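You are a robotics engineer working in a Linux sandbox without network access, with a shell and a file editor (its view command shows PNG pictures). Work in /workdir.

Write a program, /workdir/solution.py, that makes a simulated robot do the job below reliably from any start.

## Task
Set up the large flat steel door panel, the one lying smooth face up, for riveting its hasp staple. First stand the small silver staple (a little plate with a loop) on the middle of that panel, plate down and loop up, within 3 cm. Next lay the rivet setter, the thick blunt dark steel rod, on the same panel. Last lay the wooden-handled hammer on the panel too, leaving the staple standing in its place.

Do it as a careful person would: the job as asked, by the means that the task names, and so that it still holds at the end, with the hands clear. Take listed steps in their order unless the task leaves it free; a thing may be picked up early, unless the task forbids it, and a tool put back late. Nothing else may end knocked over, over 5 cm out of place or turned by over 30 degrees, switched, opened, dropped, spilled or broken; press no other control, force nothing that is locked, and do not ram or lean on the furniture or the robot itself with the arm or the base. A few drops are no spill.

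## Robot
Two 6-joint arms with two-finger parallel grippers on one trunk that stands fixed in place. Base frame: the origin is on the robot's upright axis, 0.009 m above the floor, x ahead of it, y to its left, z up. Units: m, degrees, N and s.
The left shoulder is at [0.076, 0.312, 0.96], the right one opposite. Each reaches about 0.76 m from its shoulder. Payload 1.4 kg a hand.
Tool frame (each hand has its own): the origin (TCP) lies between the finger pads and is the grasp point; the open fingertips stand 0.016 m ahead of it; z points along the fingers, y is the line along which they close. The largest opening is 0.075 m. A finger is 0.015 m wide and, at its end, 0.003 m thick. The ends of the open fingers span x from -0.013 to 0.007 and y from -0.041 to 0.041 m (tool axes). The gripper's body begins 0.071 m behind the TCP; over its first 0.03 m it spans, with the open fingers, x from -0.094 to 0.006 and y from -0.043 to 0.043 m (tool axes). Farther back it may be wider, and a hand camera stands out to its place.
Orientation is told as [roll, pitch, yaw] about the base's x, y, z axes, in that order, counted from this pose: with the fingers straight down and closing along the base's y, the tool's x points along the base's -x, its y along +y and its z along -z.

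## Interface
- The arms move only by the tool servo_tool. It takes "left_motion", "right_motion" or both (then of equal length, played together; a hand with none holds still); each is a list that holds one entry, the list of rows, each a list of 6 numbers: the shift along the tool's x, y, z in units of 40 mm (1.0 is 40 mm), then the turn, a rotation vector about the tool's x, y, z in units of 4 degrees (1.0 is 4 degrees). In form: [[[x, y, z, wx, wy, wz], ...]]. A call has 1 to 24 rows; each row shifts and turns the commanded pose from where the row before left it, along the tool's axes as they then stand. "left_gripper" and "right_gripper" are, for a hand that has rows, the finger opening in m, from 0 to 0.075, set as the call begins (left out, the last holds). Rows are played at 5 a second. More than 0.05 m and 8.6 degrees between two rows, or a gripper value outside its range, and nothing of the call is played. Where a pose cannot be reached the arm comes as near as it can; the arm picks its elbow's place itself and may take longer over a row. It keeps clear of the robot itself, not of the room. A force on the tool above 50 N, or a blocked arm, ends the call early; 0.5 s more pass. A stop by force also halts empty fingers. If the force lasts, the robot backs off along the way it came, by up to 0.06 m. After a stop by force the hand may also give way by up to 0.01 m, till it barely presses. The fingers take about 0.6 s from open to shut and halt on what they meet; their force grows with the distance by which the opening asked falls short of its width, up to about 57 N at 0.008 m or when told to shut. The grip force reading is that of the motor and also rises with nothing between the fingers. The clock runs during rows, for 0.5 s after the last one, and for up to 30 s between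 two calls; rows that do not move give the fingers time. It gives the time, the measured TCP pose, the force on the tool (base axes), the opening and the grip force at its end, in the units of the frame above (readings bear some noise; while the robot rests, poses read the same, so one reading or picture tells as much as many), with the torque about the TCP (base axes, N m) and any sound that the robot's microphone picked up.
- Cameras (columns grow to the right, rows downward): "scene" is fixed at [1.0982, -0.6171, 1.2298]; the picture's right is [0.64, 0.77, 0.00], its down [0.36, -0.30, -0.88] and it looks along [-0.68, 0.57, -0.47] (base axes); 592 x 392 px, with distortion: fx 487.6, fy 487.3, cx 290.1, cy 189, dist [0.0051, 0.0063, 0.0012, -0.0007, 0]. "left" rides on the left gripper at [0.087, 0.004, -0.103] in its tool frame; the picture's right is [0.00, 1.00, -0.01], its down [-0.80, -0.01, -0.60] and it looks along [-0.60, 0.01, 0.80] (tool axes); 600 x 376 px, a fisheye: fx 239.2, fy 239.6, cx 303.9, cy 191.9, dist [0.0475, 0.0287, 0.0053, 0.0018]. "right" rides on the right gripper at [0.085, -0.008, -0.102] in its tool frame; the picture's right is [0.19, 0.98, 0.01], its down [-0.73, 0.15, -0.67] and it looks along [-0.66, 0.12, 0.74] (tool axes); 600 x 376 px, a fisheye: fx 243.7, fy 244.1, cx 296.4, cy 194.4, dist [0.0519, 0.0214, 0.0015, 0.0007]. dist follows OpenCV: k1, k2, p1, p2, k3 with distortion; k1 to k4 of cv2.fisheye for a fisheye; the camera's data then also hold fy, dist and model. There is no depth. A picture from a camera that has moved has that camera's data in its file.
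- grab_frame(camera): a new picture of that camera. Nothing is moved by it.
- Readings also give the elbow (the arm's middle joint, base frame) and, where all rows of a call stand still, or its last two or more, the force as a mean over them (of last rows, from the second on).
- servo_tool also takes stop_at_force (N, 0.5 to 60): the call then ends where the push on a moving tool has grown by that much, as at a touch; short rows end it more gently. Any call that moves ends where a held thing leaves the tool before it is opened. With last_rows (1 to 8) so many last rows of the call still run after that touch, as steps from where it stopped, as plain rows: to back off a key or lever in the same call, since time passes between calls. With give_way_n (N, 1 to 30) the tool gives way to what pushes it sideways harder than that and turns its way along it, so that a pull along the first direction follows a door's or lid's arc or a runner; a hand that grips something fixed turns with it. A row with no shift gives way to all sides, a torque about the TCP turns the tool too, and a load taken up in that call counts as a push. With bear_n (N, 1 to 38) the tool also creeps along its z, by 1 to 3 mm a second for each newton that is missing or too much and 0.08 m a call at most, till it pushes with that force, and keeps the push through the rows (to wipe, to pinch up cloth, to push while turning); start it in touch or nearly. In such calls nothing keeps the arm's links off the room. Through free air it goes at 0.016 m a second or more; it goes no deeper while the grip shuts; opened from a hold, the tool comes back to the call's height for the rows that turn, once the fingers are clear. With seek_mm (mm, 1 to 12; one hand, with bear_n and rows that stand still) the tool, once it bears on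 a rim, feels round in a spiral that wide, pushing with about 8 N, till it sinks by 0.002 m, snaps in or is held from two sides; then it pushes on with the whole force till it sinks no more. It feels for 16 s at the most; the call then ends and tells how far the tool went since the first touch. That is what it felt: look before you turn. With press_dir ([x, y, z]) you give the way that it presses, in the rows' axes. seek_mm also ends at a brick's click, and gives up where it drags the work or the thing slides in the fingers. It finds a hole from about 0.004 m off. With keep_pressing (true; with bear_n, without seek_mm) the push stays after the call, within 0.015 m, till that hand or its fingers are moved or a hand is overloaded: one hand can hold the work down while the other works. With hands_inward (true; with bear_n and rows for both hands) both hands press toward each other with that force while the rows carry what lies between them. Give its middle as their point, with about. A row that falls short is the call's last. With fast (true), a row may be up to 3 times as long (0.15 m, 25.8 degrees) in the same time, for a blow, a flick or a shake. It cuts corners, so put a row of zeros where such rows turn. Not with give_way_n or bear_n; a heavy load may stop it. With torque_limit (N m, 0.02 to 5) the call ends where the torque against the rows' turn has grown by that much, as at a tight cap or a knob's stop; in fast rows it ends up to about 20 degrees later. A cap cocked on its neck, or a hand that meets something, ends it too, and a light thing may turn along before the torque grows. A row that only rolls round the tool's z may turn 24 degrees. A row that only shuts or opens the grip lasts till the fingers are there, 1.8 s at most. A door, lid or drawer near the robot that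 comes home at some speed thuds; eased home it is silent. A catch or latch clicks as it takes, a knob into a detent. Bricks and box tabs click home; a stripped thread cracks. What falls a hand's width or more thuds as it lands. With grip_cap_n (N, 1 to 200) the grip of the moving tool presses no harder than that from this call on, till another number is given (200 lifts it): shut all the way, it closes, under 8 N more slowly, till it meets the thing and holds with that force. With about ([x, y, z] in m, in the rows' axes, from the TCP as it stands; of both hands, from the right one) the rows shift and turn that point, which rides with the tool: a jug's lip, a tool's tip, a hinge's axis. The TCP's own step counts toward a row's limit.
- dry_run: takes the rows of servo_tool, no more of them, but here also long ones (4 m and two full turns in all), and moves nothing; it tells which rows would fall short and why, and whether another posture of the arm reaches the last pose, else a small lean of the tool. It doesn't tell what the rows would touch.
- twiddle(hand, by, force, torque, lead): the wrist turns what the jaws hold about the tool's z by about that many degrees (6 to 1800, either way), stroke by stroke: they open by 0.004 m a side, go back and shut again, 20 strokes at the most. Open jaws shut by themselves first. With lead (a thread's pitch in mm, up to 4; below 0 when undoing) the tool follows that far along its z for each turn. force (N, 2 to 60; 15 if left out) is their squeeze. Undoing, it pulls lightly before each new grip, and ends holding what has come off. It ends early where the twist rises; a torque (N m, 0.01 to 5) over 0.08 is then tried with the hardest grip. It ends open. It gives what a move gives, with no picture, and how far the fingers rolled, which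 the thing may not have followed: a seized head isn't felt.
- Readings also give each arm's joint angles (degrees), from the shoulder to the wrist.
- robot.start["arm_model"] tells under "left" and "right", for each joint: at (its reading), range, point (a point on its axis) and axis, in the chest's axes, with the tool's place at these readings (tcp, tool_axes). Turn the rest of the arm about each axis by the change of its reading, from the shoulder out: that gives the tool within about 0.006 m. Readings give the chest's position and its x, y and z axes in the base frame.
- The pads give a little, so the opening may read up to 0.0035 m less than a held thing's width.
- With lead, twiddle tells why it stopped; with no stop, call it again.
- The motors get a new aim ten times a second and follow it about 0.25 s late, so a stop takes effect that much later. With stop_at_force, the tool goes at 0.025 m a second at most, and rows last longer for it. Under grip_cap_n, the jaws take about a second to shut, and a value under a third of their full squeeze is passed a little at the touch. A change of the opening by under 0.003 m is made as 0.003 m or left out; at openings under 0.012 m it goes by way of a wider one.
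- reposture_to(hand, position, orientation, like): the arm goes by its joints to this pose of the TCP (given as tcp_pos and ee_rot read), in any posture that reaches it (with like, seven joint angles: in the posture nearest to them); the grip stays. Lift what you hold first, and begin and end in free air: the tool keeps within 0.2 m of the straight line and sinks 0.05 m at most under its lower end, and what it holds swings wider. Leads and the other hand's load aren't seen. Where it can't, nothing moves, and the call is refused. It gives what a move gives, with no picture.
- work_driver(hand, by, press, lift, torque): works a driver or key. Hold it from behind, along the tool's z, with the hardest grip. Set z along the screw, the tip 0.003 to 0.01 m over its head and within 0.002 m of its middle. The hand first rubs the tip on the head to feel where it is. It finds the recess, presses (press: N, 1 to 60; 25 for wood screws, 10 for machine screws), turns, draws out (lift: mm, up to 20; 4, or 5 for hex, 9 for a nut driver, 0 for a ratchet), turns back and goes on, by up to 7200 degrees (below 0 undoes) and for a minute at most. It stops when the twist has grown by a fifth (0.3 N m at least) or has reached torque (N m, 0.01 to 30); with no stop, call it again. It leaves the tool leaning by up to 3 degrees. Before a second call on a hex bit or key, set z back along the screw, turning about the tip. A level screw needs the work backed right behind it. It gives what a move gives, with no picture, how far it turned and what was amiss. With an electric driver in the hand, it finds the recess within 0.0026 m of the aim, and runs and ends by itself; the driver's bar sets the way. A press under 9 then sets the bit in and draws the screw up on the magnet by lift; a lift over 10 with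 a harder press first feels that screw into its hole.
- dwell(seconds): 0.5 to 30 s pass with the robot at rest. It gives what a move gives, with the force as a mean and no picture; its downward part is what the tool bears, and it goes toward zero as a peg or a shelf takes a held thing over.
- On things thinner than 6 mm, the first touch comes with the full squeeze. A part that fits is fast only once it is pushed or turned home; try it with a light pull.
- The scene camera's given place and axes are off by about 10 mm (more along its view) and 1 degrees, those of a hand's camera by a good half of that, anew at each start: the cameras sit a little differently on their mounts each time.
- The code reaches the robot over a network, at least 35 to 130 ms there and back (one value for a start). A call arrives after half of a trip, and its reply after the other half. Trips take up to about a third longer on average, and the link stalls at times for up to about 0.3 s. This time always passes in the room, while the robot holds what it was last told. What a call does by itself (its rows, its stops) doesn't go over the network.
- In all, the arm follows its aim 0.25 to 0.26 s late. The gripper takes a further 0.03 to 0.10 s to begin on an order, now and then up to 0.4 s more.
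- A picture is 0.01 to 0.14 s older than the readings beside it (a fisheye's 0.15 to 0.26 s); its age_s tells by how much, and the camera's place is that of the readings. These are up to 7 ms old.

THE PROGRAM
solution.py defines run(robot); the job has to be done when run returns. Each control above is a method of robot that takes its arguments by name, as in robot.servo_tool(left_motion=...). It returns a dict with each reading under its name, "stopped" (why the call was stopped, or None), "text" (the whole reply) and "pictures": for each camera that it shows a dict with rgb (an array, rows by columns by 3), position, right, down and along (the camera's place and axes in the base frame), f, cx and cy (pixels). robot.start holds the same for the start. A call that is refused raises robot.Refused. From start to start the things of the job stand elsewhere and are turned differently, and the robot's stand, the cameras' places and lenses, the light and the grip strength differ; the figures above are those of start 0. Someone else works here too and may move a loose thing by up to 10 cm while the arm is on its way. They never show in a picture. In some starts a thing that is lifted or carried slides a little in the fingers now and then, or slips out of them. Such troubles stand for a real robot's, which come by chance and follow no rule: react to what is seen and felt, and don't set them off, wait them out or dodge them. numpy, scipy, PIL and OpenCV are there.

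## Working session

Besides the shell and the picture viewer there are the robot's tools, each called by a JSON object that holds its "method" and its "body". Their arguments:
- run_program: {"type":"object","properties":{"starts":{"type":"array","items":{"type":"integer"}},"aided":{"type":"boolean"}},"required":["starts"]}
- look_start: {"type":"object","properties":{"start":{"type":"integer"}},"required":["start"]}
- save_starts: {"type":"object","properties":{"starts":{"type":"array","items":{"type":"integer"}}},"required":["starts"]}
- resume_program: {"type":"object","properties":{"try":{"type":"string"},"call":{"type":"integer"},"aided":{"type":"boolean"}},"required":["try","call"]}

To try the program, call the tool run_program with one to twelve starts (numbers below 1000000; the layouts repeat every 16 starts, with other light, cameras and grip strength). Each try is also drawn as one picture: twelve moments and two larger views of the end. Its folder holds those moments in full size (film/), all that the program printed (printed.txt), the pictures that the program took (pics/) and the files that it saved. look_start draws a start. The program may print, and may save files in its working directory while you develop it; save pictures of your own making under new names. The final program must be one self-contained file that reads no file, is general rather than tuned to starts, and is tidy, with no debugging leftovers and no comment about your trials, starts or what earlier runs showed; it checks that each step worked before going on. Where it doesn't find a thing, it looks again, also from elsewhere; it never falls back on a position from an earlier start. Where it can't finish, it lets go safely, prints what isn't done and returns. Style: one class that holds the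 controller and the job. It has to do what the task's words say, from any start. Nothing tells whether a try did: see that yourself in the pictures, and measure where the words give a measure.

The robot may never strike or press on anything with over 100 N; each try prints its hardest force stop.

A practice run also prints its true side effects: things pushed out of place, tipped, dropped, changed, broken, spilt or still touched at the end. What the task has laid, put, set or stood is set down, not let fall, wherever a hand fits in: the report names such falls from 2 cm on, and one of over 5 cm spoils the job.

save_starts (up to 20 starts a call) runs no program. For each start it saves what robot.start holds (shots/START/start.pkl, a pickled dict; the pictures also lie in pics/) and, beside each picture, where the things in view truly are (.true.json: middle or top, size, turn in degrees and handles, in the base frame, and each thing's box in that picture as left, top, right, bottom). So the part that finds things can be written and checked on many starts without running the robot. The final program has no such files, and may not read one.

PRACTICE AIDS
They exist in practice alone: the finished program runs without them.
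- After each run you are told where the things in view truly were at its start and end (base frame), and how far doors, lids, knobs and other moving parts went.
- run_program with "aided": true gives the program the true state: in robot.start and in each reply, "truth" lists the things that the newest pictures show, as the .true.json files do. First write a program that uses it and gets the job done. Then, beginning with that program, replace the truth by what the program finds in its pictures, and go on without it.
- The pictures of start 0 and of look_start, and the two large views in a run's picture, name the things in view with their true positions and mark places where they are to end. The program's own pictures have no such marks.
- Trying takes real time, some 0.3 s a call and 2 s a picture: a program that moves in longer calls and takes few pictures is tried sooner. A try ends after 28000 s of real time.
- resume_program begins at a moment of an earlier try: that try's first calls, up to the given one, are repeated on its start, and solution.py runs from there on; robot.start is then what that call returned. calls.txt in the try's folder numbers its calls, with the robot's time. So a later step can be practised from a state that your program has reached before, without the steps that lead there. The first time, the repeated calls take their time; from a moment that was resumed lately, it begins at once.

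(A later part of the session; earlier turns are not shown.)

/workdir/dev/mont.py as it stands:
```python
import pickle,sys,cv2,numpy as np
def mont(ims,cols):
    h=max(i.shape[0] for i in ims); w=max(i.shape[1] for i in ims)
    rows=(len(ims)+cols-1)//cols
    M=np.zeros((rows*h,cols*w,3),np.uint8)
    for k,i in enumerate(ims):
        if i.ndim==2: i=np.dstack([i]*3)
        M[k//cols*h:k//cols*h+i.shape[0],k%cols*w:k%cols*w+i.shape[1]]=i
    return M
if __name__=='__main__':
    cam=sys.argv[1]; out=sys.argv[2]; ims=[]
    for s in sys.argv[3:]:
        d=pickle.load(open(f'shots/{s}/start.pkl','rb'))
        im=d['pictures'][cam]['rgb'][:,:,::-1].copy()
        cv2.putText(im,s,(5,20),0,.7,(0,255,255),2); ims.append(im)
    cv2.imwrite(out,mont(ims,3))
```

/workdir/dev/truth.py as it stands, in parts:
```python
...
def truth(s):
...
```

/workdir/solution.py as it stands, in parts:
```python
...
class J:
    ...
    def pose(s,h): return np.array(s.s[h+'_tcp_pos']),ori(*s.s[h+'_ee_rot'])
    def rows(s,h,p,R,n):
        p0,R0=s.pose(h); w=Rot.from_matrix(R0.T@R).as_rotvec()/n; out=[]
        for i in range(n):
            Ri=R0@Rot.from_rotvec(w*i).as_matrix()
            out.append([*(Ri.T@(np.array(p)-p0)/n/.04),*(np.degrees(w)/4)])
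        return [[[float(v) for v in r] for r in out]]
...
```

View /workdir/dev/a.png

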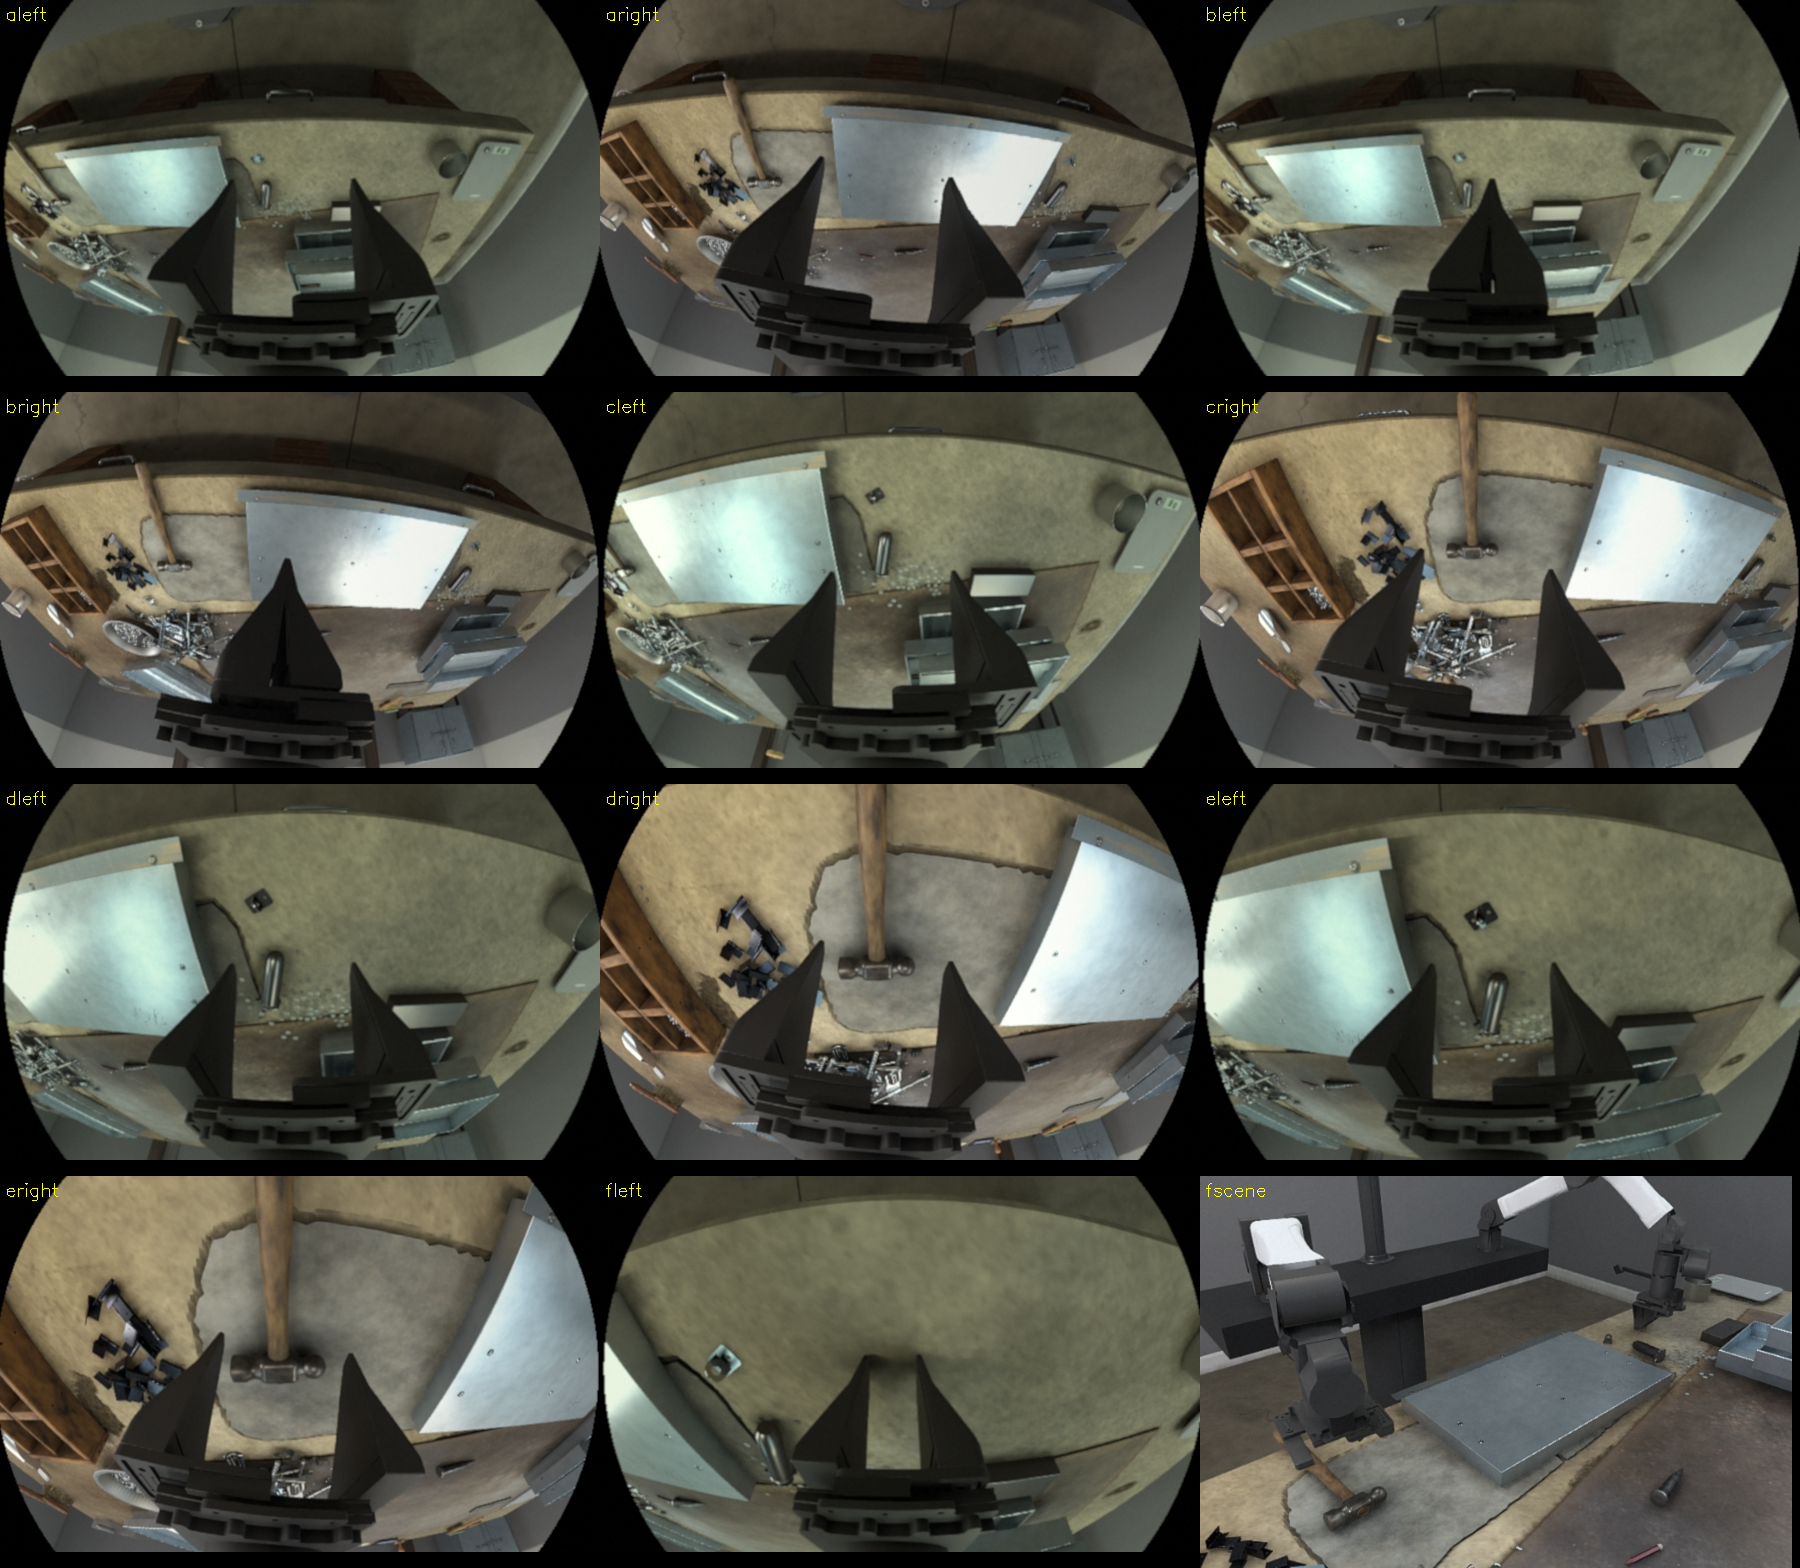

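```bash
cd /workdir
cat > dev/kin.py <<'E'
import numpy as np,pickle,glob
from scipy.spatial.transform import Rotation as Rot
DOWN=np.diag([-1.,1,-1])
def ori(r,p,y): return Rot.from_euler('xyz',[r,p,y],degrees=True).as_matrix()@DOWN
if __name__=='__main__':
    A=[]
    for f in sorted(glob.glob('shots/*/start.pkl')):
        d=pickle.load(open(f,'rb'))
        for h in('left','right'):
            R=ori(*d[h+'_ee_rot']); p=d['pictures'][h]
            A.append([*(R.T@(p['position']-d[h+'_tcp_pos'])),*(R.T@p['along']),(R.T@p['right'])[0],p['f'],*p['rgb'].shape[:2],p['age_s']])
    A=np.array(A); np.set_printoptions(precision=3,suppress=True,linewidth=150)
    print(A.min(0));print(A.mean(0));print(A.max(0));print(A.std(0))
    print(np.sort(np.degrees(np.arctan2(-A[:,2],A[:,0]))))
E
python3 dev/kin.py; python3 -c "
import cv2,pickle,sys
sys.path.insert(0,'dev')
from mont import mont
def c(s,cam,x,y,w,h,k):
    im=pickle.load(open(f'shots/{s}/start.pkl','rb'))['pictures'][cam]['rgb'][:,:,::-1]
    im=(255*(im/255.)**.6).astype('uint8')
    return cv2.resize(im[y:y+h,x:x+w],None,fx=k,fy=k,interpolation=cv2.INTER_CUBIC)
cv2.imwrite('dev/a.png',mont([c(11,'scene',260,0,200,180,2.5),c(13,'scene',280,0,150,135,3.33),c(4,'scene',310,10,166,160,2.8),c(11,'scene',95,265,125,112,4),c(13,'scene',190,280,125,112,4),c(10,'left',240,150,100,90,5),c(6,'left',250,185,62,56,8),c(8,'left',120,245,62,56,8),c(7,'scene',395,300,62,56,8)],3))
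"
```

```text
[  0.076  -0.013  -0.105  -0.671  -0.128   0.736  -0.201 227.5   376.    600.      0.159]
[  0.083  -0.     -0.101  -0.606   0.001   0.79    0.007 248.733 376.    600.      0.206]
[  0.089   0.012  -0.095  -0.538   0.131   0.839   0.213 274.7   376.    600.      0.249]
[0.003 0.007 0.002 0.039 0.076 0.031 0.116 9.929 0.    0.    0.024]
[49.017 49.091 49.183 49.244 49.246 49.282 49.296 49.306 49.311 49.37  49.387 49.426 49.482 49.613 49.701 49.765 49.78  49.829 49.845 49.958 50.013
 50.02  50.085 50.105 50.122 50.15  50.212 50.217 50.284 50.479 50.498 50.499 50.516 50.582 50.643 50.67  50.676 50.784 50.793 50.808 50.817 50.945
 51.052 51.142 51.177 51.22  51.257 51.313 51.366 51.535 51.552 51.566 51.616 51.65  51.669 51.681 51.729 51.735 51.84  51.843 51.908 52.004 52.007
 52.053 52.054 52.096 52.129 52.159 52.218 52.26  52.265 52.543]
```

View /workdir/dev/a.png

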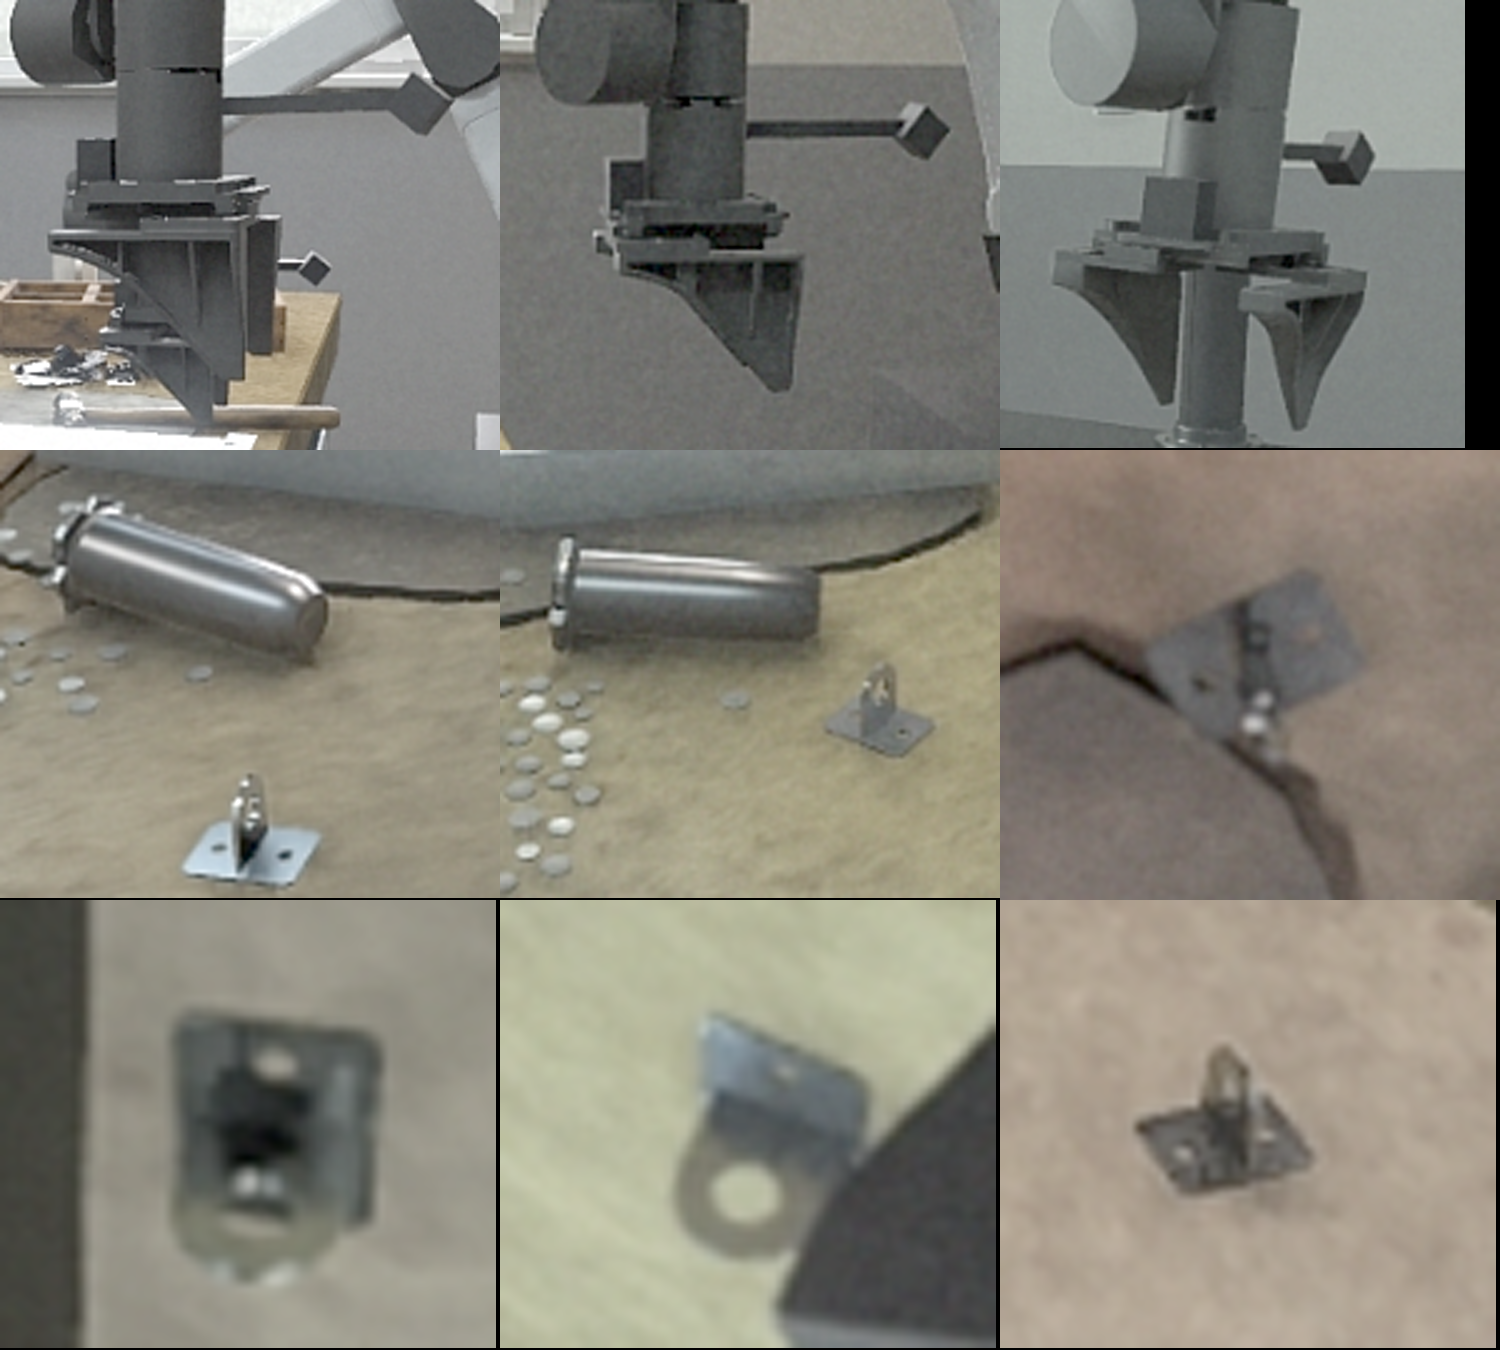

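```bash
cd /workdir
cat > dev/base.py <<'E'
import numpy as np, cv2
from scipy.spatial.transform import Rotation

HANDS = ("left", "right")
FINGERS_DOWN = np.diag([-1.0, 1.0, -1.0])
TIP = 0.016


def tool_axes(pose):
    return Rotation.from_euler("xyz", pose[3:], degrees=True).as_matrix() @ FINGERS_DOWN


def make_pose(position, lean=0.0, heading=0.0):
    return np.array([*position, 0.0, -lean, heading], float)


def wrap(angle, period=360.0):
    return (angle + period / 2) % period - period / 2


def joints(model, chest, pose):
    point, at = np.array(model["point"]) + chest, np.array(model["at"])
    axes0 = np.array(model["tool_axes"]).T
    roll_axis = np.array(model["axis"][6])
    wrist0 = point[6] + roll_axis * ((point[5] - point[6]) @ roll_axis)
    axes = tool_axes(pose)
    wrist = pose[:3] + axes @ axes0.T @ (wrist0 - model["tcp"] - chest)
    out = (wrist - point[0]) * [1, 1, 0]
    radius = np.linalg.norm(out)
    out /= radius
    side = np.cross([0, 0, 1], out)
    pitch = np.arctan2(axes[:, 2] @ out, axes[2, 2]) % (2 * np.pi)
    link = np.linalg.norm(wrist0 - point[4])
    upper, fore = np.linalg.norm(point[3] - point[1]), np.linalg.norm(point[4] - point[3])
    r = radius - np.linalg.norm((point[1] - point[0])[:2]) - link * np.sin(pitch)
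    z = wrist[2] - point[1, 2] - link * np.cos(pitch)
    cosine = (r * r + z * z - upper ** 2 - fore ** 2) / (2 * upper * fore)
    bend = np.arccos(np.clip(cosine, -1, 1))
    bend0 = np.arccos((point[3] - point[1]) @ (point[4] - point[3]) / (upper * fore))
    shoulder = np.degrees(np.arctan2(r, z) - np.arctan2(fore * np.sin(bend), upper + fore * np.cos(bend)))
    elbow = at[3] + np.degrees(bend - bend0)
    hinge = np.cross(axes[:, 2], side)
    roll = np.degrees(np.arctan2(hinge @ axes[:, 1], -hinge @ axes[:, 0]))
    return shoulder, elbow, np.degrees(pitch) - shoulder - elbow, roll, np.degrees(bend) - 200 * max(cosine - 1, 0)
E
python3 - <<'E'
import sys,pickle; sys.path.insert(0,'dev')
from base import *
d=pickle.load(open('shots/0/start.pkl','rb')); c=np.array(d['chest position'])
for l in pickle.load(open('runs/003_start0/log.pkl','rb'))[::3]:
  for h in HANDS:
    s=l['state']; print(np.round(joints(d['arm_model'][h],c,np.r_[s[h+'_tcp_pos'],s[h+'_ee_rot']]),1),s[h+'_joint angles'])
rs=np.arange(.15,.74,.04); print('    ',' '.join('%4.2f'%r for r in rs))
for z in [.72,.76,.8,.84,.88,.92,.96,1.0,1.05,1.1,1.15]:
    row=[]
    for r in rs:
        ok=[t for t in range(-60,80) for j in [joints(d['arm_model']['left'],c,make_pose([.06+r,.3,z],t))] if j[2]<85 and j[4]>18 and j[1]<170]
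        row.append(ok[0] if ok else 99)
    print('%4.2f'%z,' '.join('%4d'%v for v in row))
E
```

```text
[-2.5 89.8 87.6 24.7 76. ] [-24.8, -2.5, 0.0, 89.8, 87.7, 88.0, -24.7]
[15.8 72.9 87.8 32.8 59.1] [32.6, 15.8, 0.0, 72.9, 87.8, 91.9, 32.7]
[-2.6 89.7 87.7 24.4 76. ] [-24.6, -2.7, 0.0, 89.8, 87.7, 87.8, -24.4]
[11.7 75.3 87.8 29.  61.5] [29.1, 11.7, 0.0, 75.3, 87.8, 92.3, 29.0]
[38.1 53.6 87.4  8.1 39.8] [-7.9, 38.1, 0.0, 53.5, 87.5, 89.7, -8.1]
[ 37.5  53.9  87.2 -12.   40.1] [-11.9, 37.5, 0.0, 53.9, 87.2, 90.2, -11.9]
[46.4 68.2 65.   7.7 54.4] [-7.8, 46.3, 0.0, 68.3, 65.0, 90.1, -7.7]
[ 57.3  48.9  74.3 -11.7  35.1] [-11.7, 57.3, 0.0, 48.8, 74.3, 90.0, -11.7]
[49.  73.5 57.3  4.3 59.7] [-4.3, 49.0, 0.0, 73.5, 57.3, 90.1, -4.3]
[ 78.3  17.4  84.1 -11.8   3.7] [-11.9, 78.4, 0.0, 17.3, 84.1, 89.9, -11.7]
     0.15 0.19 0.23 0.27 0.31 0.35 0.39 0.43 0.47 0.51 0.55 0.59 0.63 0.67 0.71
0.72  -60  -60  -55  -47  -39  -31  -23  -13   -3    6   16   25   35   46   61
0.76  -60  -60  -53  -45  -37  -29  -22  -13   -3    7   16   25   35   46   59
0.80  -60  -58  -49  -41  -34  -26  -19  -12   -2    8   17   26   36   46   58
0.84  -60  -52  -44  -36  -29  -23  -16   -9    0   10   19   28   38   48   59
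0.88  -52  -44  -36  -30  -24  -18  -11   -5    3   13   22   31   40   49   61
0.92  -38  -33  -27  -22  -17  -12   -6    0    7   16   25   34   43   52   63
0.96  -21  -20  -17  -13   -9   -5    0    5   11   20   29   37   46   55   66
1.00   -4   -6   -6   -4   -1    2    6   11   17   25   34   42   50   59   69
1.05   14   10    8    8    9   12   15   19   25   33   40   48   56   65   75
1.10   29   24   21   20   20   21   24   28   34   41   48   55   63   71   99
1.15   41   35   32   30   30   31   33   37   43   49   56   63   70   78   99
```

```bash
cd /workdir; cat > dev/aided.py <<'E'

import pickle
class Job:
    def __init__(s, robot):
        s.robot, s.state = robot, robot.start
        s.aim = {h: s.pose(h) for h in HANDS}
        s.log, s.truth = [], {}
        s.note(robot.start)
    def note(s, r):
        for t in r.get('truth') or []:
            s.truth[t['name']] = t
    def pose(s, h):
        return np.r_[s.state[h + '_tcp_pos'], s.state[h + '_ee_rot']]
    def ok(s, h, pose):
        j = joints(s.robot.start['arm_model'][h], np.array(s.robot.start['chest position']), pose)
        return j[2] < 85 and j[4] > 16 and abs(j[3]) < 112
    def play(s, aims, speed=.12, rest=1, grip=None, **kw):
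        n = 0
        for h, a in aims.items():
            n = max(n, np.linalg.norm((a - s.aim[h])[:3]) / speed * 5, np.linalg.norm((a - s.aim[h])[3:]) / 6)
        n = int(np.ceil(n))
        sh = np.r_[np.linspace(0, 1, n + 1) if n else [1], np.ones(rest)]
        paths = {h: s.aim[h] + sh[:, None] * (a - s.aim[h]) for h, a in aims.items()}
        for i in range(0, len(sh) - 1, 24):
            args = dict(kw)
            for h, path in paths.items():
                part = path[i:i + 25]; rows = []
                for a, b in zip(part, part[1:]):
                    R = tool_axes(a)
                    rows.append(np.r_[R.T @ (b - a)[:3] / .04, Rotation.from_matrix(R.T @ tool_axes(b)).as_rotvec(degrees=True) / 4].tolist())
                args[h + '_motion'] = [rows]; s.aim[h] = part[-1]
                if grip is not None: args[h + '_gripper'] = grip
            s.state = s.robot.servo_tool(**args)
            if s.state['stopped'] or 'out of reach' in s.state['text']:
                print('!!', s.state['stopped'], [l for l in s.state['text'].split('\n') if 'reach' in l])
                for h in aims: s.aim[h] = s.pose(h)
                return False
        return True
    def move(s, h, goal, tol=None, **kw):
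        s.play({h: goal}, **kw)
        for i in range(3 if tol else 0):
            e = goal - s.pose(h); e[3:] = 0
            if np.linalg.norm(e[:3]) < tol: break
            s.play({h: s.aim[h] + e})
    def show(s, h, tag):
        print(tag, h, 'lag', np.round((s.pose(h) - s.aim[h]) * [1e3, 1e3, 1e3, 1, 1, 1], 1), np.round(s.pose(h), 3), 'F', s.state[h + '_wrist_force'], 'w', s.state[h + '_gripper_width'], s.state[h + '_gripper_force'])
    def pic(s, c, tag):
        r = s.robot.grab_frame(camera=c); s.note(r)
        s.log.append(dict(tag=tag, cam=c, pic=dict(r['pictures'][c]), truth=dict(s.truth), seen={t['name']: t.get('box') for t in r['truth']},
                          state={k: v for k, v in s.state.items() if k not in ('pictures', 'truth', 'text')}))
    def touch(s, h, z):
        for i in range(4):
            a = s.aim[h].copy(); a[2] = z - .010 - .006 * i
            s.play({h: a}, speed=.03)
            if s.pose(h)[2] - a[2] > .007: break
        s.show(h, 'touch %.4f' % (s.pose(h)[2] - z))
        return s.pose(h)[2]
    def transfer(s, name, tag, h, grasp, goal, opening, rise):
        up = lambda d: np.array([0, 0, d, 0, 0, 0])
        P = s.truth['steel cabinet door panel']; table, top = P['foot_top_z']
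        base = np.array([.06, .3 if h == 'left' else -.3])
        bearing = lambda p: np.degrees(np.arctan2(p[1] - base[1], p[0] - base[0]))
        gh = bearing(goal) if goal[2] is None else goal[2]; goal = np.array(goal[:2], float)
        while True:
            L = [l for l in range(10, 47) if s.ok(h, make_pose([*goal, top + .06], l, gh))]
            if L: break
            goal -= .003 * (goal - base) / np.linalg.norm(goal - base)
        def plan():
            xy, hd = grasp(s.truth[name]); hd = bearing(xy) + wrap(hd - bearing(xy), 180)
            lean = [l for l in range(max(10, L[0] - (15 if tag == 'st' else 0)), 60) if s.ok(h, make_pose([*xy, top + .05], l, hd))][0]
            return make_pose([*xy, table + TIP * np.cos(np.radians(lean)) + .004 * np.sin(np.radians(lean))], lean, hd)
        for attempt in range(3):
            G = plan()
            for dz, back in ((.14, .0), (.06, .0)):
                V = G + up(dz); V[4] = -8
                d = (V[:2] - base) / np.linalg.norm(V[:2] - base)
                while not s.ok(h, V):
                    V[4] -= .5; V[:2] -= .002 * d
                s.move(h, V, rest=2, grip=opening); s.pic(h, tag + '_view')
            if np.linalg.norm(plan()[:2] - G[:2]) > .01:
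                print('MOVED at view', G[:2], plan()[:2]); continue
            s.move(h, G + up(.05)); s.move(h, G + up(.035), tol=.002, rest=2); s.pic(h, tag + '_hover'); s.show(h, 'hover')
            if np.linalg.norm(plan()[:2] - G[:2]) < .01: break
            print('MOVED at hover', G[:2], plan()[:2])
        z = s.touch(h, G[2])
        a = s.aim[h].copy(); a[2] = z + rise; s.play({h: a}, speed=.04, rest=2); s.show(h, 'risen')
        s.pic(h, tag + '_down')
        s.play({h: s.aim[h]}, rest=5, grip=0.); s.show(h, 'shut'); zg = s.pose(h)[2]
        lean = -G[4]
        C = G.copy(); C[2] = zg + top - table + .018
        s.move(h, C, tol=.004, speed=.06); s.show(h, 'lift'); s.pic(h, tag + '_held'); s.pic('scene', tag + '_held')
        print('   truth', [s.truth[name][k] for k in ('centre', 'yaw', 'tilt')])
        D = make_pose([*goal, C[2]], max(lean, L[0]), gh)
        off = s.aim[h] - s.pose(h); off[3:] = 0; off[:2] = 0
        s.play({h: D + off}, speed=.1); s.show(h, 'over')
        e = D - s.pose(h); e[3:] = 0; s.play({h: s.aim[h] + e}, rest=2)
        s.pic(h, tag + '_over')
        print('   truth', [s.truth[name][k] for k in ('centre', 'yaw', 'tilt')])
        z = s.touch(h, zg + top - table)
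        a = s.aim[h].copy(); a[2] = z - .002; s.play({h: a}, speed=.04); s.show(h, 'eased')
        s.play({h: s.aim[h]}, rest=3, grip=s.state[h + '_gripper_width'] + .008)
        s.play({h: s.aim[h]}, rest=2, grip=opening); s.show(h, 'open'); s.pic('scene', tag + '_open')
        s.move(h, s.aim[h] + up(.035), speed=.06)
        V = s.aim[h] + up(.07); V[4] = -8
        d = (V[:2] - base) / np.linalg.norm(V[:2] - base)
        while not s.ok(h, V):
            V[4] -= .5; V[:2] -= .002 * d
        s.move(h, V, rest=2); s.pic(h, tag + '_after')
        print('   truth', [s.truth[name][k] for k in ('centre', 'yaw', 'tilt')], 'goal', goal)
    def both(s, x, y, z, lean, tag, grip=0.):
        s.play({'left': make_pose([x, y, z], lean), 'right': make_pose([x, -y, z], lean)}, speed=.15, rest=2, grip=grip)
        for h in HANDS: s.pic(h, tag)
    def run(s):
        s.play({h: make_pose([*s.aim[h][:2], max(.96, s.aim[h][2])], 3) for h in HANDS})
        s.both(.32, .14, 1.05, 15, 'A'); s.both(.32, .40, 1.0, 2, 'C'); s.both(.46, .39, 1.01, 12, 'B')
        P = s.truth['steel cabinet door panel']; c = np.array(P['centre'][:2]); k = P['size'][0] / .491
        unit = lambda a: np.array([np.cos(np.radians(a)), np.sin(np.radians(a))])
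        a = wrap(P['yaw'], 90); wide = abs(wrap(P['yaw'], 180)) > 45
        u, v = unit(a), unit(a + 90)
        s.transfer('hasp staple', 'st', 'left', lambda t: (np.array(t['centre'][:2]), t['yaw'] + 90), [*c, None], .045, .006)
        s.transfer('rivet snap', 'se', 'left', lambda t: (np.array(t['centre'][:2]), t['yaw'] + 90), [*(c + v * (.15 if wide else .1) - .03 * u), a], .06, .003)
        s.move('left', make_pose([.32, .35, 1.0], 5))
        s.transfer('ball-pein hammer', 'ha', 'right', lambda t: (np.array(t['centre'][:2]) + .077 * k * unit(t['yaw']), t['yaw']), [*(c - v * (.15 if wide else .095) + .065 * k * u), a], .065, .003)
        s.both(.36, .14, 1.03, 15, 'E')
def run(robot):
    np.set_printoptions(suppress=True, linewidth=200)
    j = Job(robot)
    try: j.run()
    finally:
        pickle.dump(j.log, open('log.pkl', 'wb')); print(' ' * 3100)
E
cat dev/base.py dev/aided.py > solution.py
```

```text
(no output)
```

{"method": "run_program", "body": {"starts": [0,6], "aided": true}}

```text
start 0: the program ran to its end; ended at 107 s after 98 calls; force stops 0; side effects: none; picture: runs/004_start0/film.png
truly, at the start (base frame, m): hasp staple middle [0.474, 0.322, 0.723], turned -60.0 degrees; steel cabinet door panel middle [0.539, 0.013, 0.728], turned -90.0 degrees; rivet snap middle [0.577, 0.331, 0.727], turned -90.0 degrees; ball-pein hammer middle [0.475, -0.412, 0.724], turned 4.0 degrees; small tin middle [0.455, 0.765, 0.741], turned -90.0 degrees
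truly, at the end (base frame, m): hasp staple middle [0.547, 0.009, 0.753], turned -120.0 degrees; steel cabinet door panel middle [0.539, 0.013, 0.728], turned -90.0 degrees; rivet snap middle [0.516, 0.163, 0.756], turned -79.0 degrees; ball-pein hammer middle [0.523, -0.134, 0.754], turned -5.0 degrees
truly, parts that move: hinge leaf turns from 0 (shut) to -180 (open) degrees: -58.5 at the start, -58.5 to -58.5 on the way, -58.5 at the end; hinge leaf turns from 0 (shut) to -180 (open) degrees: 0 at the start, 0 to 0 on the way, 0 at the end; hinge leaf turns from 0 (shut) to -180 (open) degrees: 0 at the start, 0 to 0 on the way, 0 at the end; hinge leaf turns from 0 (shut) to -180 (open) degrees: 0 at the start, 0 to 0 on the way, 0 at the end; hinge leaf turns from 0 (shut) to -180 (open) degrees: 0 at the start, 0 to 0 on the way, 0 at the end; hinge leaf turns from 0 (shut) to -180 (open) degrees: -87 at the start, -87 to -87 on the way, -87 at the end; left drawer slides from 0 (shut) to 306 (open) mm: 0 at the start, 0 to 0 on the way, 0 at the end; hinge leaf turns from 0 (shut) to -180 (open) degrees: 0 at the start, 0 to 0 on the way, 0 at the end

start 6: the program ran to its end; ended at 118 s after 98 calls; force stops 0; side effects: none; picture: runs/004_start6/film.png
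truly, at the start (base frame, m): hasp staple middle [0.492, 0.263, 0.837], turned 174.0 degrees; steel cabinet door panel middle [0.652, -0.042, 0.843], turned -85.0 degrees; rivet snap middle [0.665, 0.319, 0.841], turned -85.0 degrees; ball-pein hammer middle [0.598, -0.436, 0.839], turned 11.0 degrees; tape measure middle [0.526, 0.275, 0.638], turned -85.0 degrees; left drawer middle [0.6, 0.385, 0.627], slid to 0.0551 (shut 0.0, open 0.345); pliers middle [0.521, 0.514, 0.613], turned -77.0 degrees; steel backing bar middle [0.717, 0.589, 0.841], turned -85.0 degrees
truly, at the end (base frame, m): hasp staple middle [0.611, -0.013, 0.871], turned 64.0 degrees; steel cabinet door panel middle [0.652, -0.042, 0.843], turned -85.0 degrees; rivet snap middle [0.621, 0.117, 0.875], turned -72.0 degrees; ball-pein hammer middle [0.624, -0.208, 0.872], turned 6.0 degrees; tape measure middle [0.526, 0.275, 0.638], turned -85.0 degrees
truly, parts that move: left drawer slides from 0 (shut) to 345 (open) mm: 55.1 at the start, 55.1 to 55.1 on the way, 55.1 at the end; hinge leaf turns from 0 (shut) to -180 (open) degrees: 0 at the start, 0 to 0 on the way, 0 at the end; hinge leaf turns from 0 (shut) to -180 (open) degrees: -57.9 at the start, -57.9 to -57.9 on the way, -57.9 at the end; hinge leaf turns from 0 (shut) to -180 (open) degrees: -86 at the start, -86 to -86 on the way, -86 at the end; hinge leaf turns from 0 (shut) to -180 (open) degrees: 0 at the start, 0 to 0 on the way, 0 at the end; hinge leaf turns from 0 (shut) to -180 (open) degrees: 0 at the start, 0 to 0 on the way, 0 at the end; hinge leaf turns from 0 (shut) to -180 (open) degrees: 0 at the start, 0 to 0 on the way, 0 at the end; hinge leaf turns from 0 (shut) to -180 (open) degrees: 0 at the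 start, 0 to 0 on the way, 0 at the end
```

```bash
cd /workdir; cut -c1-170 runs/004_start0/printed.txt | tr -s ' '; echo; grep -E "touch|truth|!!|MOVED|shut" runs/004_start6/printed.txt | tr -s ' ' | cut -c1-170; cat > dev/showlog.py <<'E'
import pickle,cv2,sys,re
sys.path.insert(0,'dev')
from mont import mont
ims=[]
for run in sys.argv[2:]:
  for i,l in enumerate(pickle.load(open(f'runs/{run}/log.pkl','rb'))):
    if not re.search(sys.argv[1],l['tag']+':'+l['cam']): continue
    im=l['pic']['rgb'][:376,:,::-1].copy(); cv2.putText(im,f"{run} {i} {l['tag']}",(5,20),0,.6,(0,255,255),1); ims.append(im)
cv2.imwrite('dev/a.png',mont(ims,3))
E
python3 dev/showlog.py "st_(view|hover|down|over|after)|se_(hover|down)|ha_(down|held)|E:left" 004_start0
```

```text
hover left lag [ 3. 0.6 5.3 -0.5 -0.4 -0.1] [ 0.475 0.322 0.764 -0.5 -10.4 29.9 ] F [0.0, 0.6, 0.6] w 0.0451 0.0
touch -0.0009 left lag [ 2.7 0.4 9.1 -0.4 -0.3 -0.1] [ 0.474 0.322 0.729 -0.4 -10.3 29.9 ] F [-2.6, 1.0, 4.6] w 0.0451 0.0
risen left lag [-0.6 0.5 -5.2 -0.1 0.5 -0.2] [ 0.471 0.322 0.729 -0.1 -9.5 29.8 ] F [2.8, 0.6, -1.6] w 0.0451 0.1
shut left lag [-0.9 0.9 -5.2 0.1 0.4 -0.2] [ 0.471 0.322 0.729 0.1 -9.6 29.8 ] F [3.1, 0.6, -0.1] w 0.0266 57.0
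lift left lag [-4.7 1. -8. 0.3 0.8 -0.2] [ 0.474 0.322 0.777 0.3 -9.2 29.8 ] F [-0.1, 1.2, -3.0] w 0.0266 56.8
 truth [[0.476, 0.325, 0.77], -59.0, 0]
over left lag [ 1.5 1. 5.5 0.4 -0.4 0.3] [ 0.54 0.014 0.791 0.4 -19.4 -30.6 ] F [-6.9, 4.3, 0.8] w 0.0266 57.3
 truth [[0.545, 0.011, 0.774], -120.0, 10]
touch 0.0009 left lag [ 4.1 -0.6 10.9 0.2 -0.8 0.2] [ 0.542 0.011 0.76 0.2 -19.8 -30.7 ] F [3.2, -1.3, 1.7] w 0.0266 57.1
eased left lag [ 4.2 -0.4 2.3 0.2 -0.8 0.2] [ 0.542 0.012 0.761 0.2 -19.8 -30.7 ] F [4.6, -3.6, 1.2] w 0.0266 57.1
open left lag [ 4.6 0.1 2.5 0.2 -0.8 0.3] [ 0.542 0.012 0.761 0.2 -19.8 -30.6 ] F [3.4, -1.1, -0.3] w 0.0444 0.1
 truth [[0.547, 0.009, 0.753], -120.0, 0] goal [0.539 0.013]
hover left lag [ 0.4 -0.8 1.5 0.1 -0.1 0. ] [ 0.577 0.33 0.766 0.1 -10.1 0. ] F [2.9, -0.2, 1.0] w 0.0595 0.0
touch 0.0012 left lag [ 5.2 -0.4 11.2 0.2 -1. 0. ] [ 0.582 0.331 0.731 0.2 -11. 0. ] F [-0.2, 1.5, 1.7] w 0.0595 0.1
risen left lag [-0.9 -0.6 -2.6 0.1 0.4 0.1] [ 0.576 0.33 0.731 0.1 -9.6 0.1 ] F [1.3, -0.4, -1.0] w 0.0595 0.1
shut left lag [-0.8 -0.8 -3. 0.1 0.3 0.1] [ 0.576 0.33 0.731 0.1 -9.7 0.1 ] F [-3.7, 0.0, 0.9] w 0.0234 57.1
!! None ["left hand out of reach, approached as far as the arm can: row 2 (row 2: the arm can't take that pose from this posture; short by 0.006 m and 0.0 degrees)"]
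!! None ["left hand out of reach, approached as far as the arm can: row 2 (row 2: the arm can't take that pose from this posture; short by 0.008 m and 0.0 degrees)"]
lift left lag [0. 0. 0. 0. 0. 0.] [ 0.584 0.33 0.793 0. -9. 0.1 ] F [-3.4, -0.7, -2.1] w 0.0234 57.2
 truth [[0.577, 0.331, 0.727], -90.0, 87]
over left lag [ -6.4 3.1 -13.4 0.6 1.9 -0.4] [ 0.503 0.166 0.765 0.6 -8.1 -0.4 ] F [4.5, -1.6, -5.3] w 0.0234 56.9
 truth [[0.509, 0.165, 0.773], -82.0, 88]
touch -0.0006 left lag [-0.1 2.6 9.4 0.2 0.3 -0.3] [ 0.515 0.162 0.76 0.2 -9.7 -0.3 ] F [-0.6, 1.1, 1.3] w 0.0234 56.4
eased left lag [-0.2 2.6 2.3 0.2 0.3 -0.3] [ 0.515 0.162 0.76 0.2 -9.7 -0.3 ] F [0.9, -1.0, -1.5] w 0.0234 56.8
open left lag [ 0.6 3. 2. 0.3 0.1 -0.2] [ 0.516 0.163 0.76 0.3 -9.9 -0.2 ] F [-1.0, 0.3, -0.4] w 0.0602 0.0
 truth [[0.516, 0.163, 0.756], -79.0, 87] goal [0.509 0.163]
hover right lag [ 1.6 0.6 6.7 -0.3 -0.5 0.1] [ 0.551 -0.406 0.763 -0.3 -22.5 4.1 ] F [-0.4, 1.0, 1.5] w 0.0651 0.1
touch 0.0036 right lag [ 1.7 -0.5 13.6 -0.3 -0.6 -0. ] [ 0.551 -0.407 0.733 -0.3 -22.6 4. ] F [-2.0, 0.3, 4.0] w 0.0651 0.0
risen right lag [ 1.9 -0.3 -1.8 -0.3 -0.6 -0. ] [ 0.551 -0.407 0.734 -0.3 -22.6 4. ] F [0.6, 0.9, -0.5] w 0.0651 0.1
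shut right lag [ 1. -1.1 -1.8 -0.5 -0.3 0.1] [ 0.55 -0.408 0.734 -0.5 -22.3 4.1 ] F [-1.3, -0.2, -0.7] w 0.0196 57.2
lift right lag [-16.6 2.4 -18.8 0.8 3.5 -0.3] [ 0.553 -0.407 0.783 0.8 -18.5 3.7 ] F [-10.6, 2.5, -4.2] w 0.0196 57.2
 truth [[0.475, -0.404, 0.778], -1.0, 3]
over right lag [-14.5 -3.4 -20.1 -0.7 3.4 0.8] [ 0.59 -0.14 0.781 -0.7 -18.6 0.8 ] F [-9.6, -3.3, -4.7] w 0.0196 57.1
!! None ["right hand out of reach, approached as far as the arm can: row 1 (row 1: the arm can't take that pose from this posture; short by 0.005 m and 0.0 degrees)"]
 truth [[0.52, -0.136, 0.774], -4.0, 5]
touch 0.0026 right lag [ 2.2 1.1 12.6 0.3 -0.5 0. ] [ 0.603 -0.138 0.767 -0.4 -19. 0.5 ] F [-3.3, -0.7, -1.4] w 0.0196 57.1
eased right lag [ 2.6 1.5 2.8 0.3 -0.5 0. ] [ 0.603 -0.137 0.768 -0.4 -19. 0.5 ] F [0.9, -0.1, -4.5] w 0.0196 56.6
open right lag [11.4 2.4 16.3 0.8 -2.7 -0.4] [ 0.612 -0.136 0.781 0.1 -21.2 0.1 ] F [2.0, 0.8, -0.7] w 0.0648 0.0
!! None ["right hand out of reach, approached as far as the arm can: row 3 (row 3: the arm can't take that pose from this posture; short by 0.013 m and 0.0 degrees)"]
 truth [[0.523, -0.134, 0.754], -5.0, 2] goal [ 0.604 -0.137]
 

touch 0.0039 left lag [ 3.4 -0.3 13.9 -1. -0.3 0.4] [ 0.494 0.263 0.846 -1. -31.3 84.4 ] F [2.0, -0.9, 5.6] w 0.045 0.0
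shut left lag [-0.5 0.9 -1.9 0.1 -0.3 -0.1] [ 0.49 0.264 0.85 0.1 -31.3 83.9 ] F [1.6, -1.3, 0.7] w 0.0011 57.3
 truth [[0.492, 0.261, 0.888], 178.0, 3]
 truth [[0.612, -0.013, 0.874], 62.0, 15]
touch 0.0176 left lag [ 7.4 -2.7 27.6 0.2 -3.2 -0.2] [ 0.625 -0.032 0.901 0.2 -49.2 -30.2 ] F [6.7, -3.9, 6.1] w 0.0011 57.2
 truth [[0.611, -0.013, 0.871], 64.0, 0] goal [ 0.62082784 -0.02399176]
touch 0.0121 left lag [-0.9 -3.3 22.1 -0.1 0. -0.2] [ 0.665 0.318 0.853 -0.1 -36. 4.8 ] F [2.8, -0.8, 7.3] w 0.0601 0.1
shut left lag [ 0.9 -1.6 6.1 -0.3 -0.3 -0.1] [ 0.667 0.32 0.862 -0.3 -36.3 4.9 ] F [-7.7, -1.5, 1.2] w 0.0259 56.7
!! None ['left hand out of reach, approached as far as the arm can: row 1 (row 1: the arm is stretched; short by 0.011 m and 0.0 degrees)']
!! None ['left hand out of reach, approached as far as the arm can: row 1 (row 1: the arm is stretched; short by 0.012 m and 0.0 degrees)']
!! None ['left hand out of reach, approached as far as the arm can: row 1 (row 1: the arm is stretched; short by 0.014 m and 0.0 degrees)']
 truth [[0.649, 0.318, 0.872], -85.0, 91]
 truth [[0.649, 0.318, 0.872], -85.0, 91]
touch 0.0017 left lag [10.1 2.5 11.7 1.1 -3. -1.2] [ 0.615 0.106 0.898 1.1 -39. 3.8 ] F [10.3, -4.1, 1.7] w 0.0259 57.3
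 truth [[0.621, 0.116, 0.875], -72.0, 87] goal [0.6090408 0.10481453]
touch 0.0049 right lag [ 2.4 -0.3 14.9 -1. -0.7 0.7] [ 0.686 -0.42 0.845 -1. -46.7 11.7 ] F [0.3, 0.5, 2.8] w 0.065 0.1
shut right lag [ 0.5 1.2 2.2 -0.1 -0.1 0.2] [ 0.684 -0.418 0.85 -0.1 -46.1 11.2 ] F [-3.7, 1.2, -0.9] w 0.0221 57.4
!! None ['right hand out of reach, approached as far as the arm can: row 1 (row 1: the arm is stretched; short by 0.004 m and 0.0 degrees)']
!! None ['right hand out of reach, approached as far as the arm can: row 1 (row 1: the arm is stretched; short by 0.012 m and 0.0 degrees)']
!! None ['right hand out of reach, approached as far as the arm can: row 1 (row 1: the arm is stretched; short by 0.012 m and 0.0 degrees)']
 truth [[0.581, -0.435, 0.873], 11.0, 6]
 truth [[0.614, -0.211, 0.889], 6.0, 4]
touch 0.0063 right lag [ 5.7 -7. 16.3 -2.7 -2.2 2.4] [ 0.71 -0.192 0.89 -2.7 -48.2 7.4 ] F [10.3, 2.7, 0.4] w 0.0221 57.3
 truth [[0.624, -0.208, 0.872], 6.0, 2] goal [ 0.696857 -0.19204503]
```

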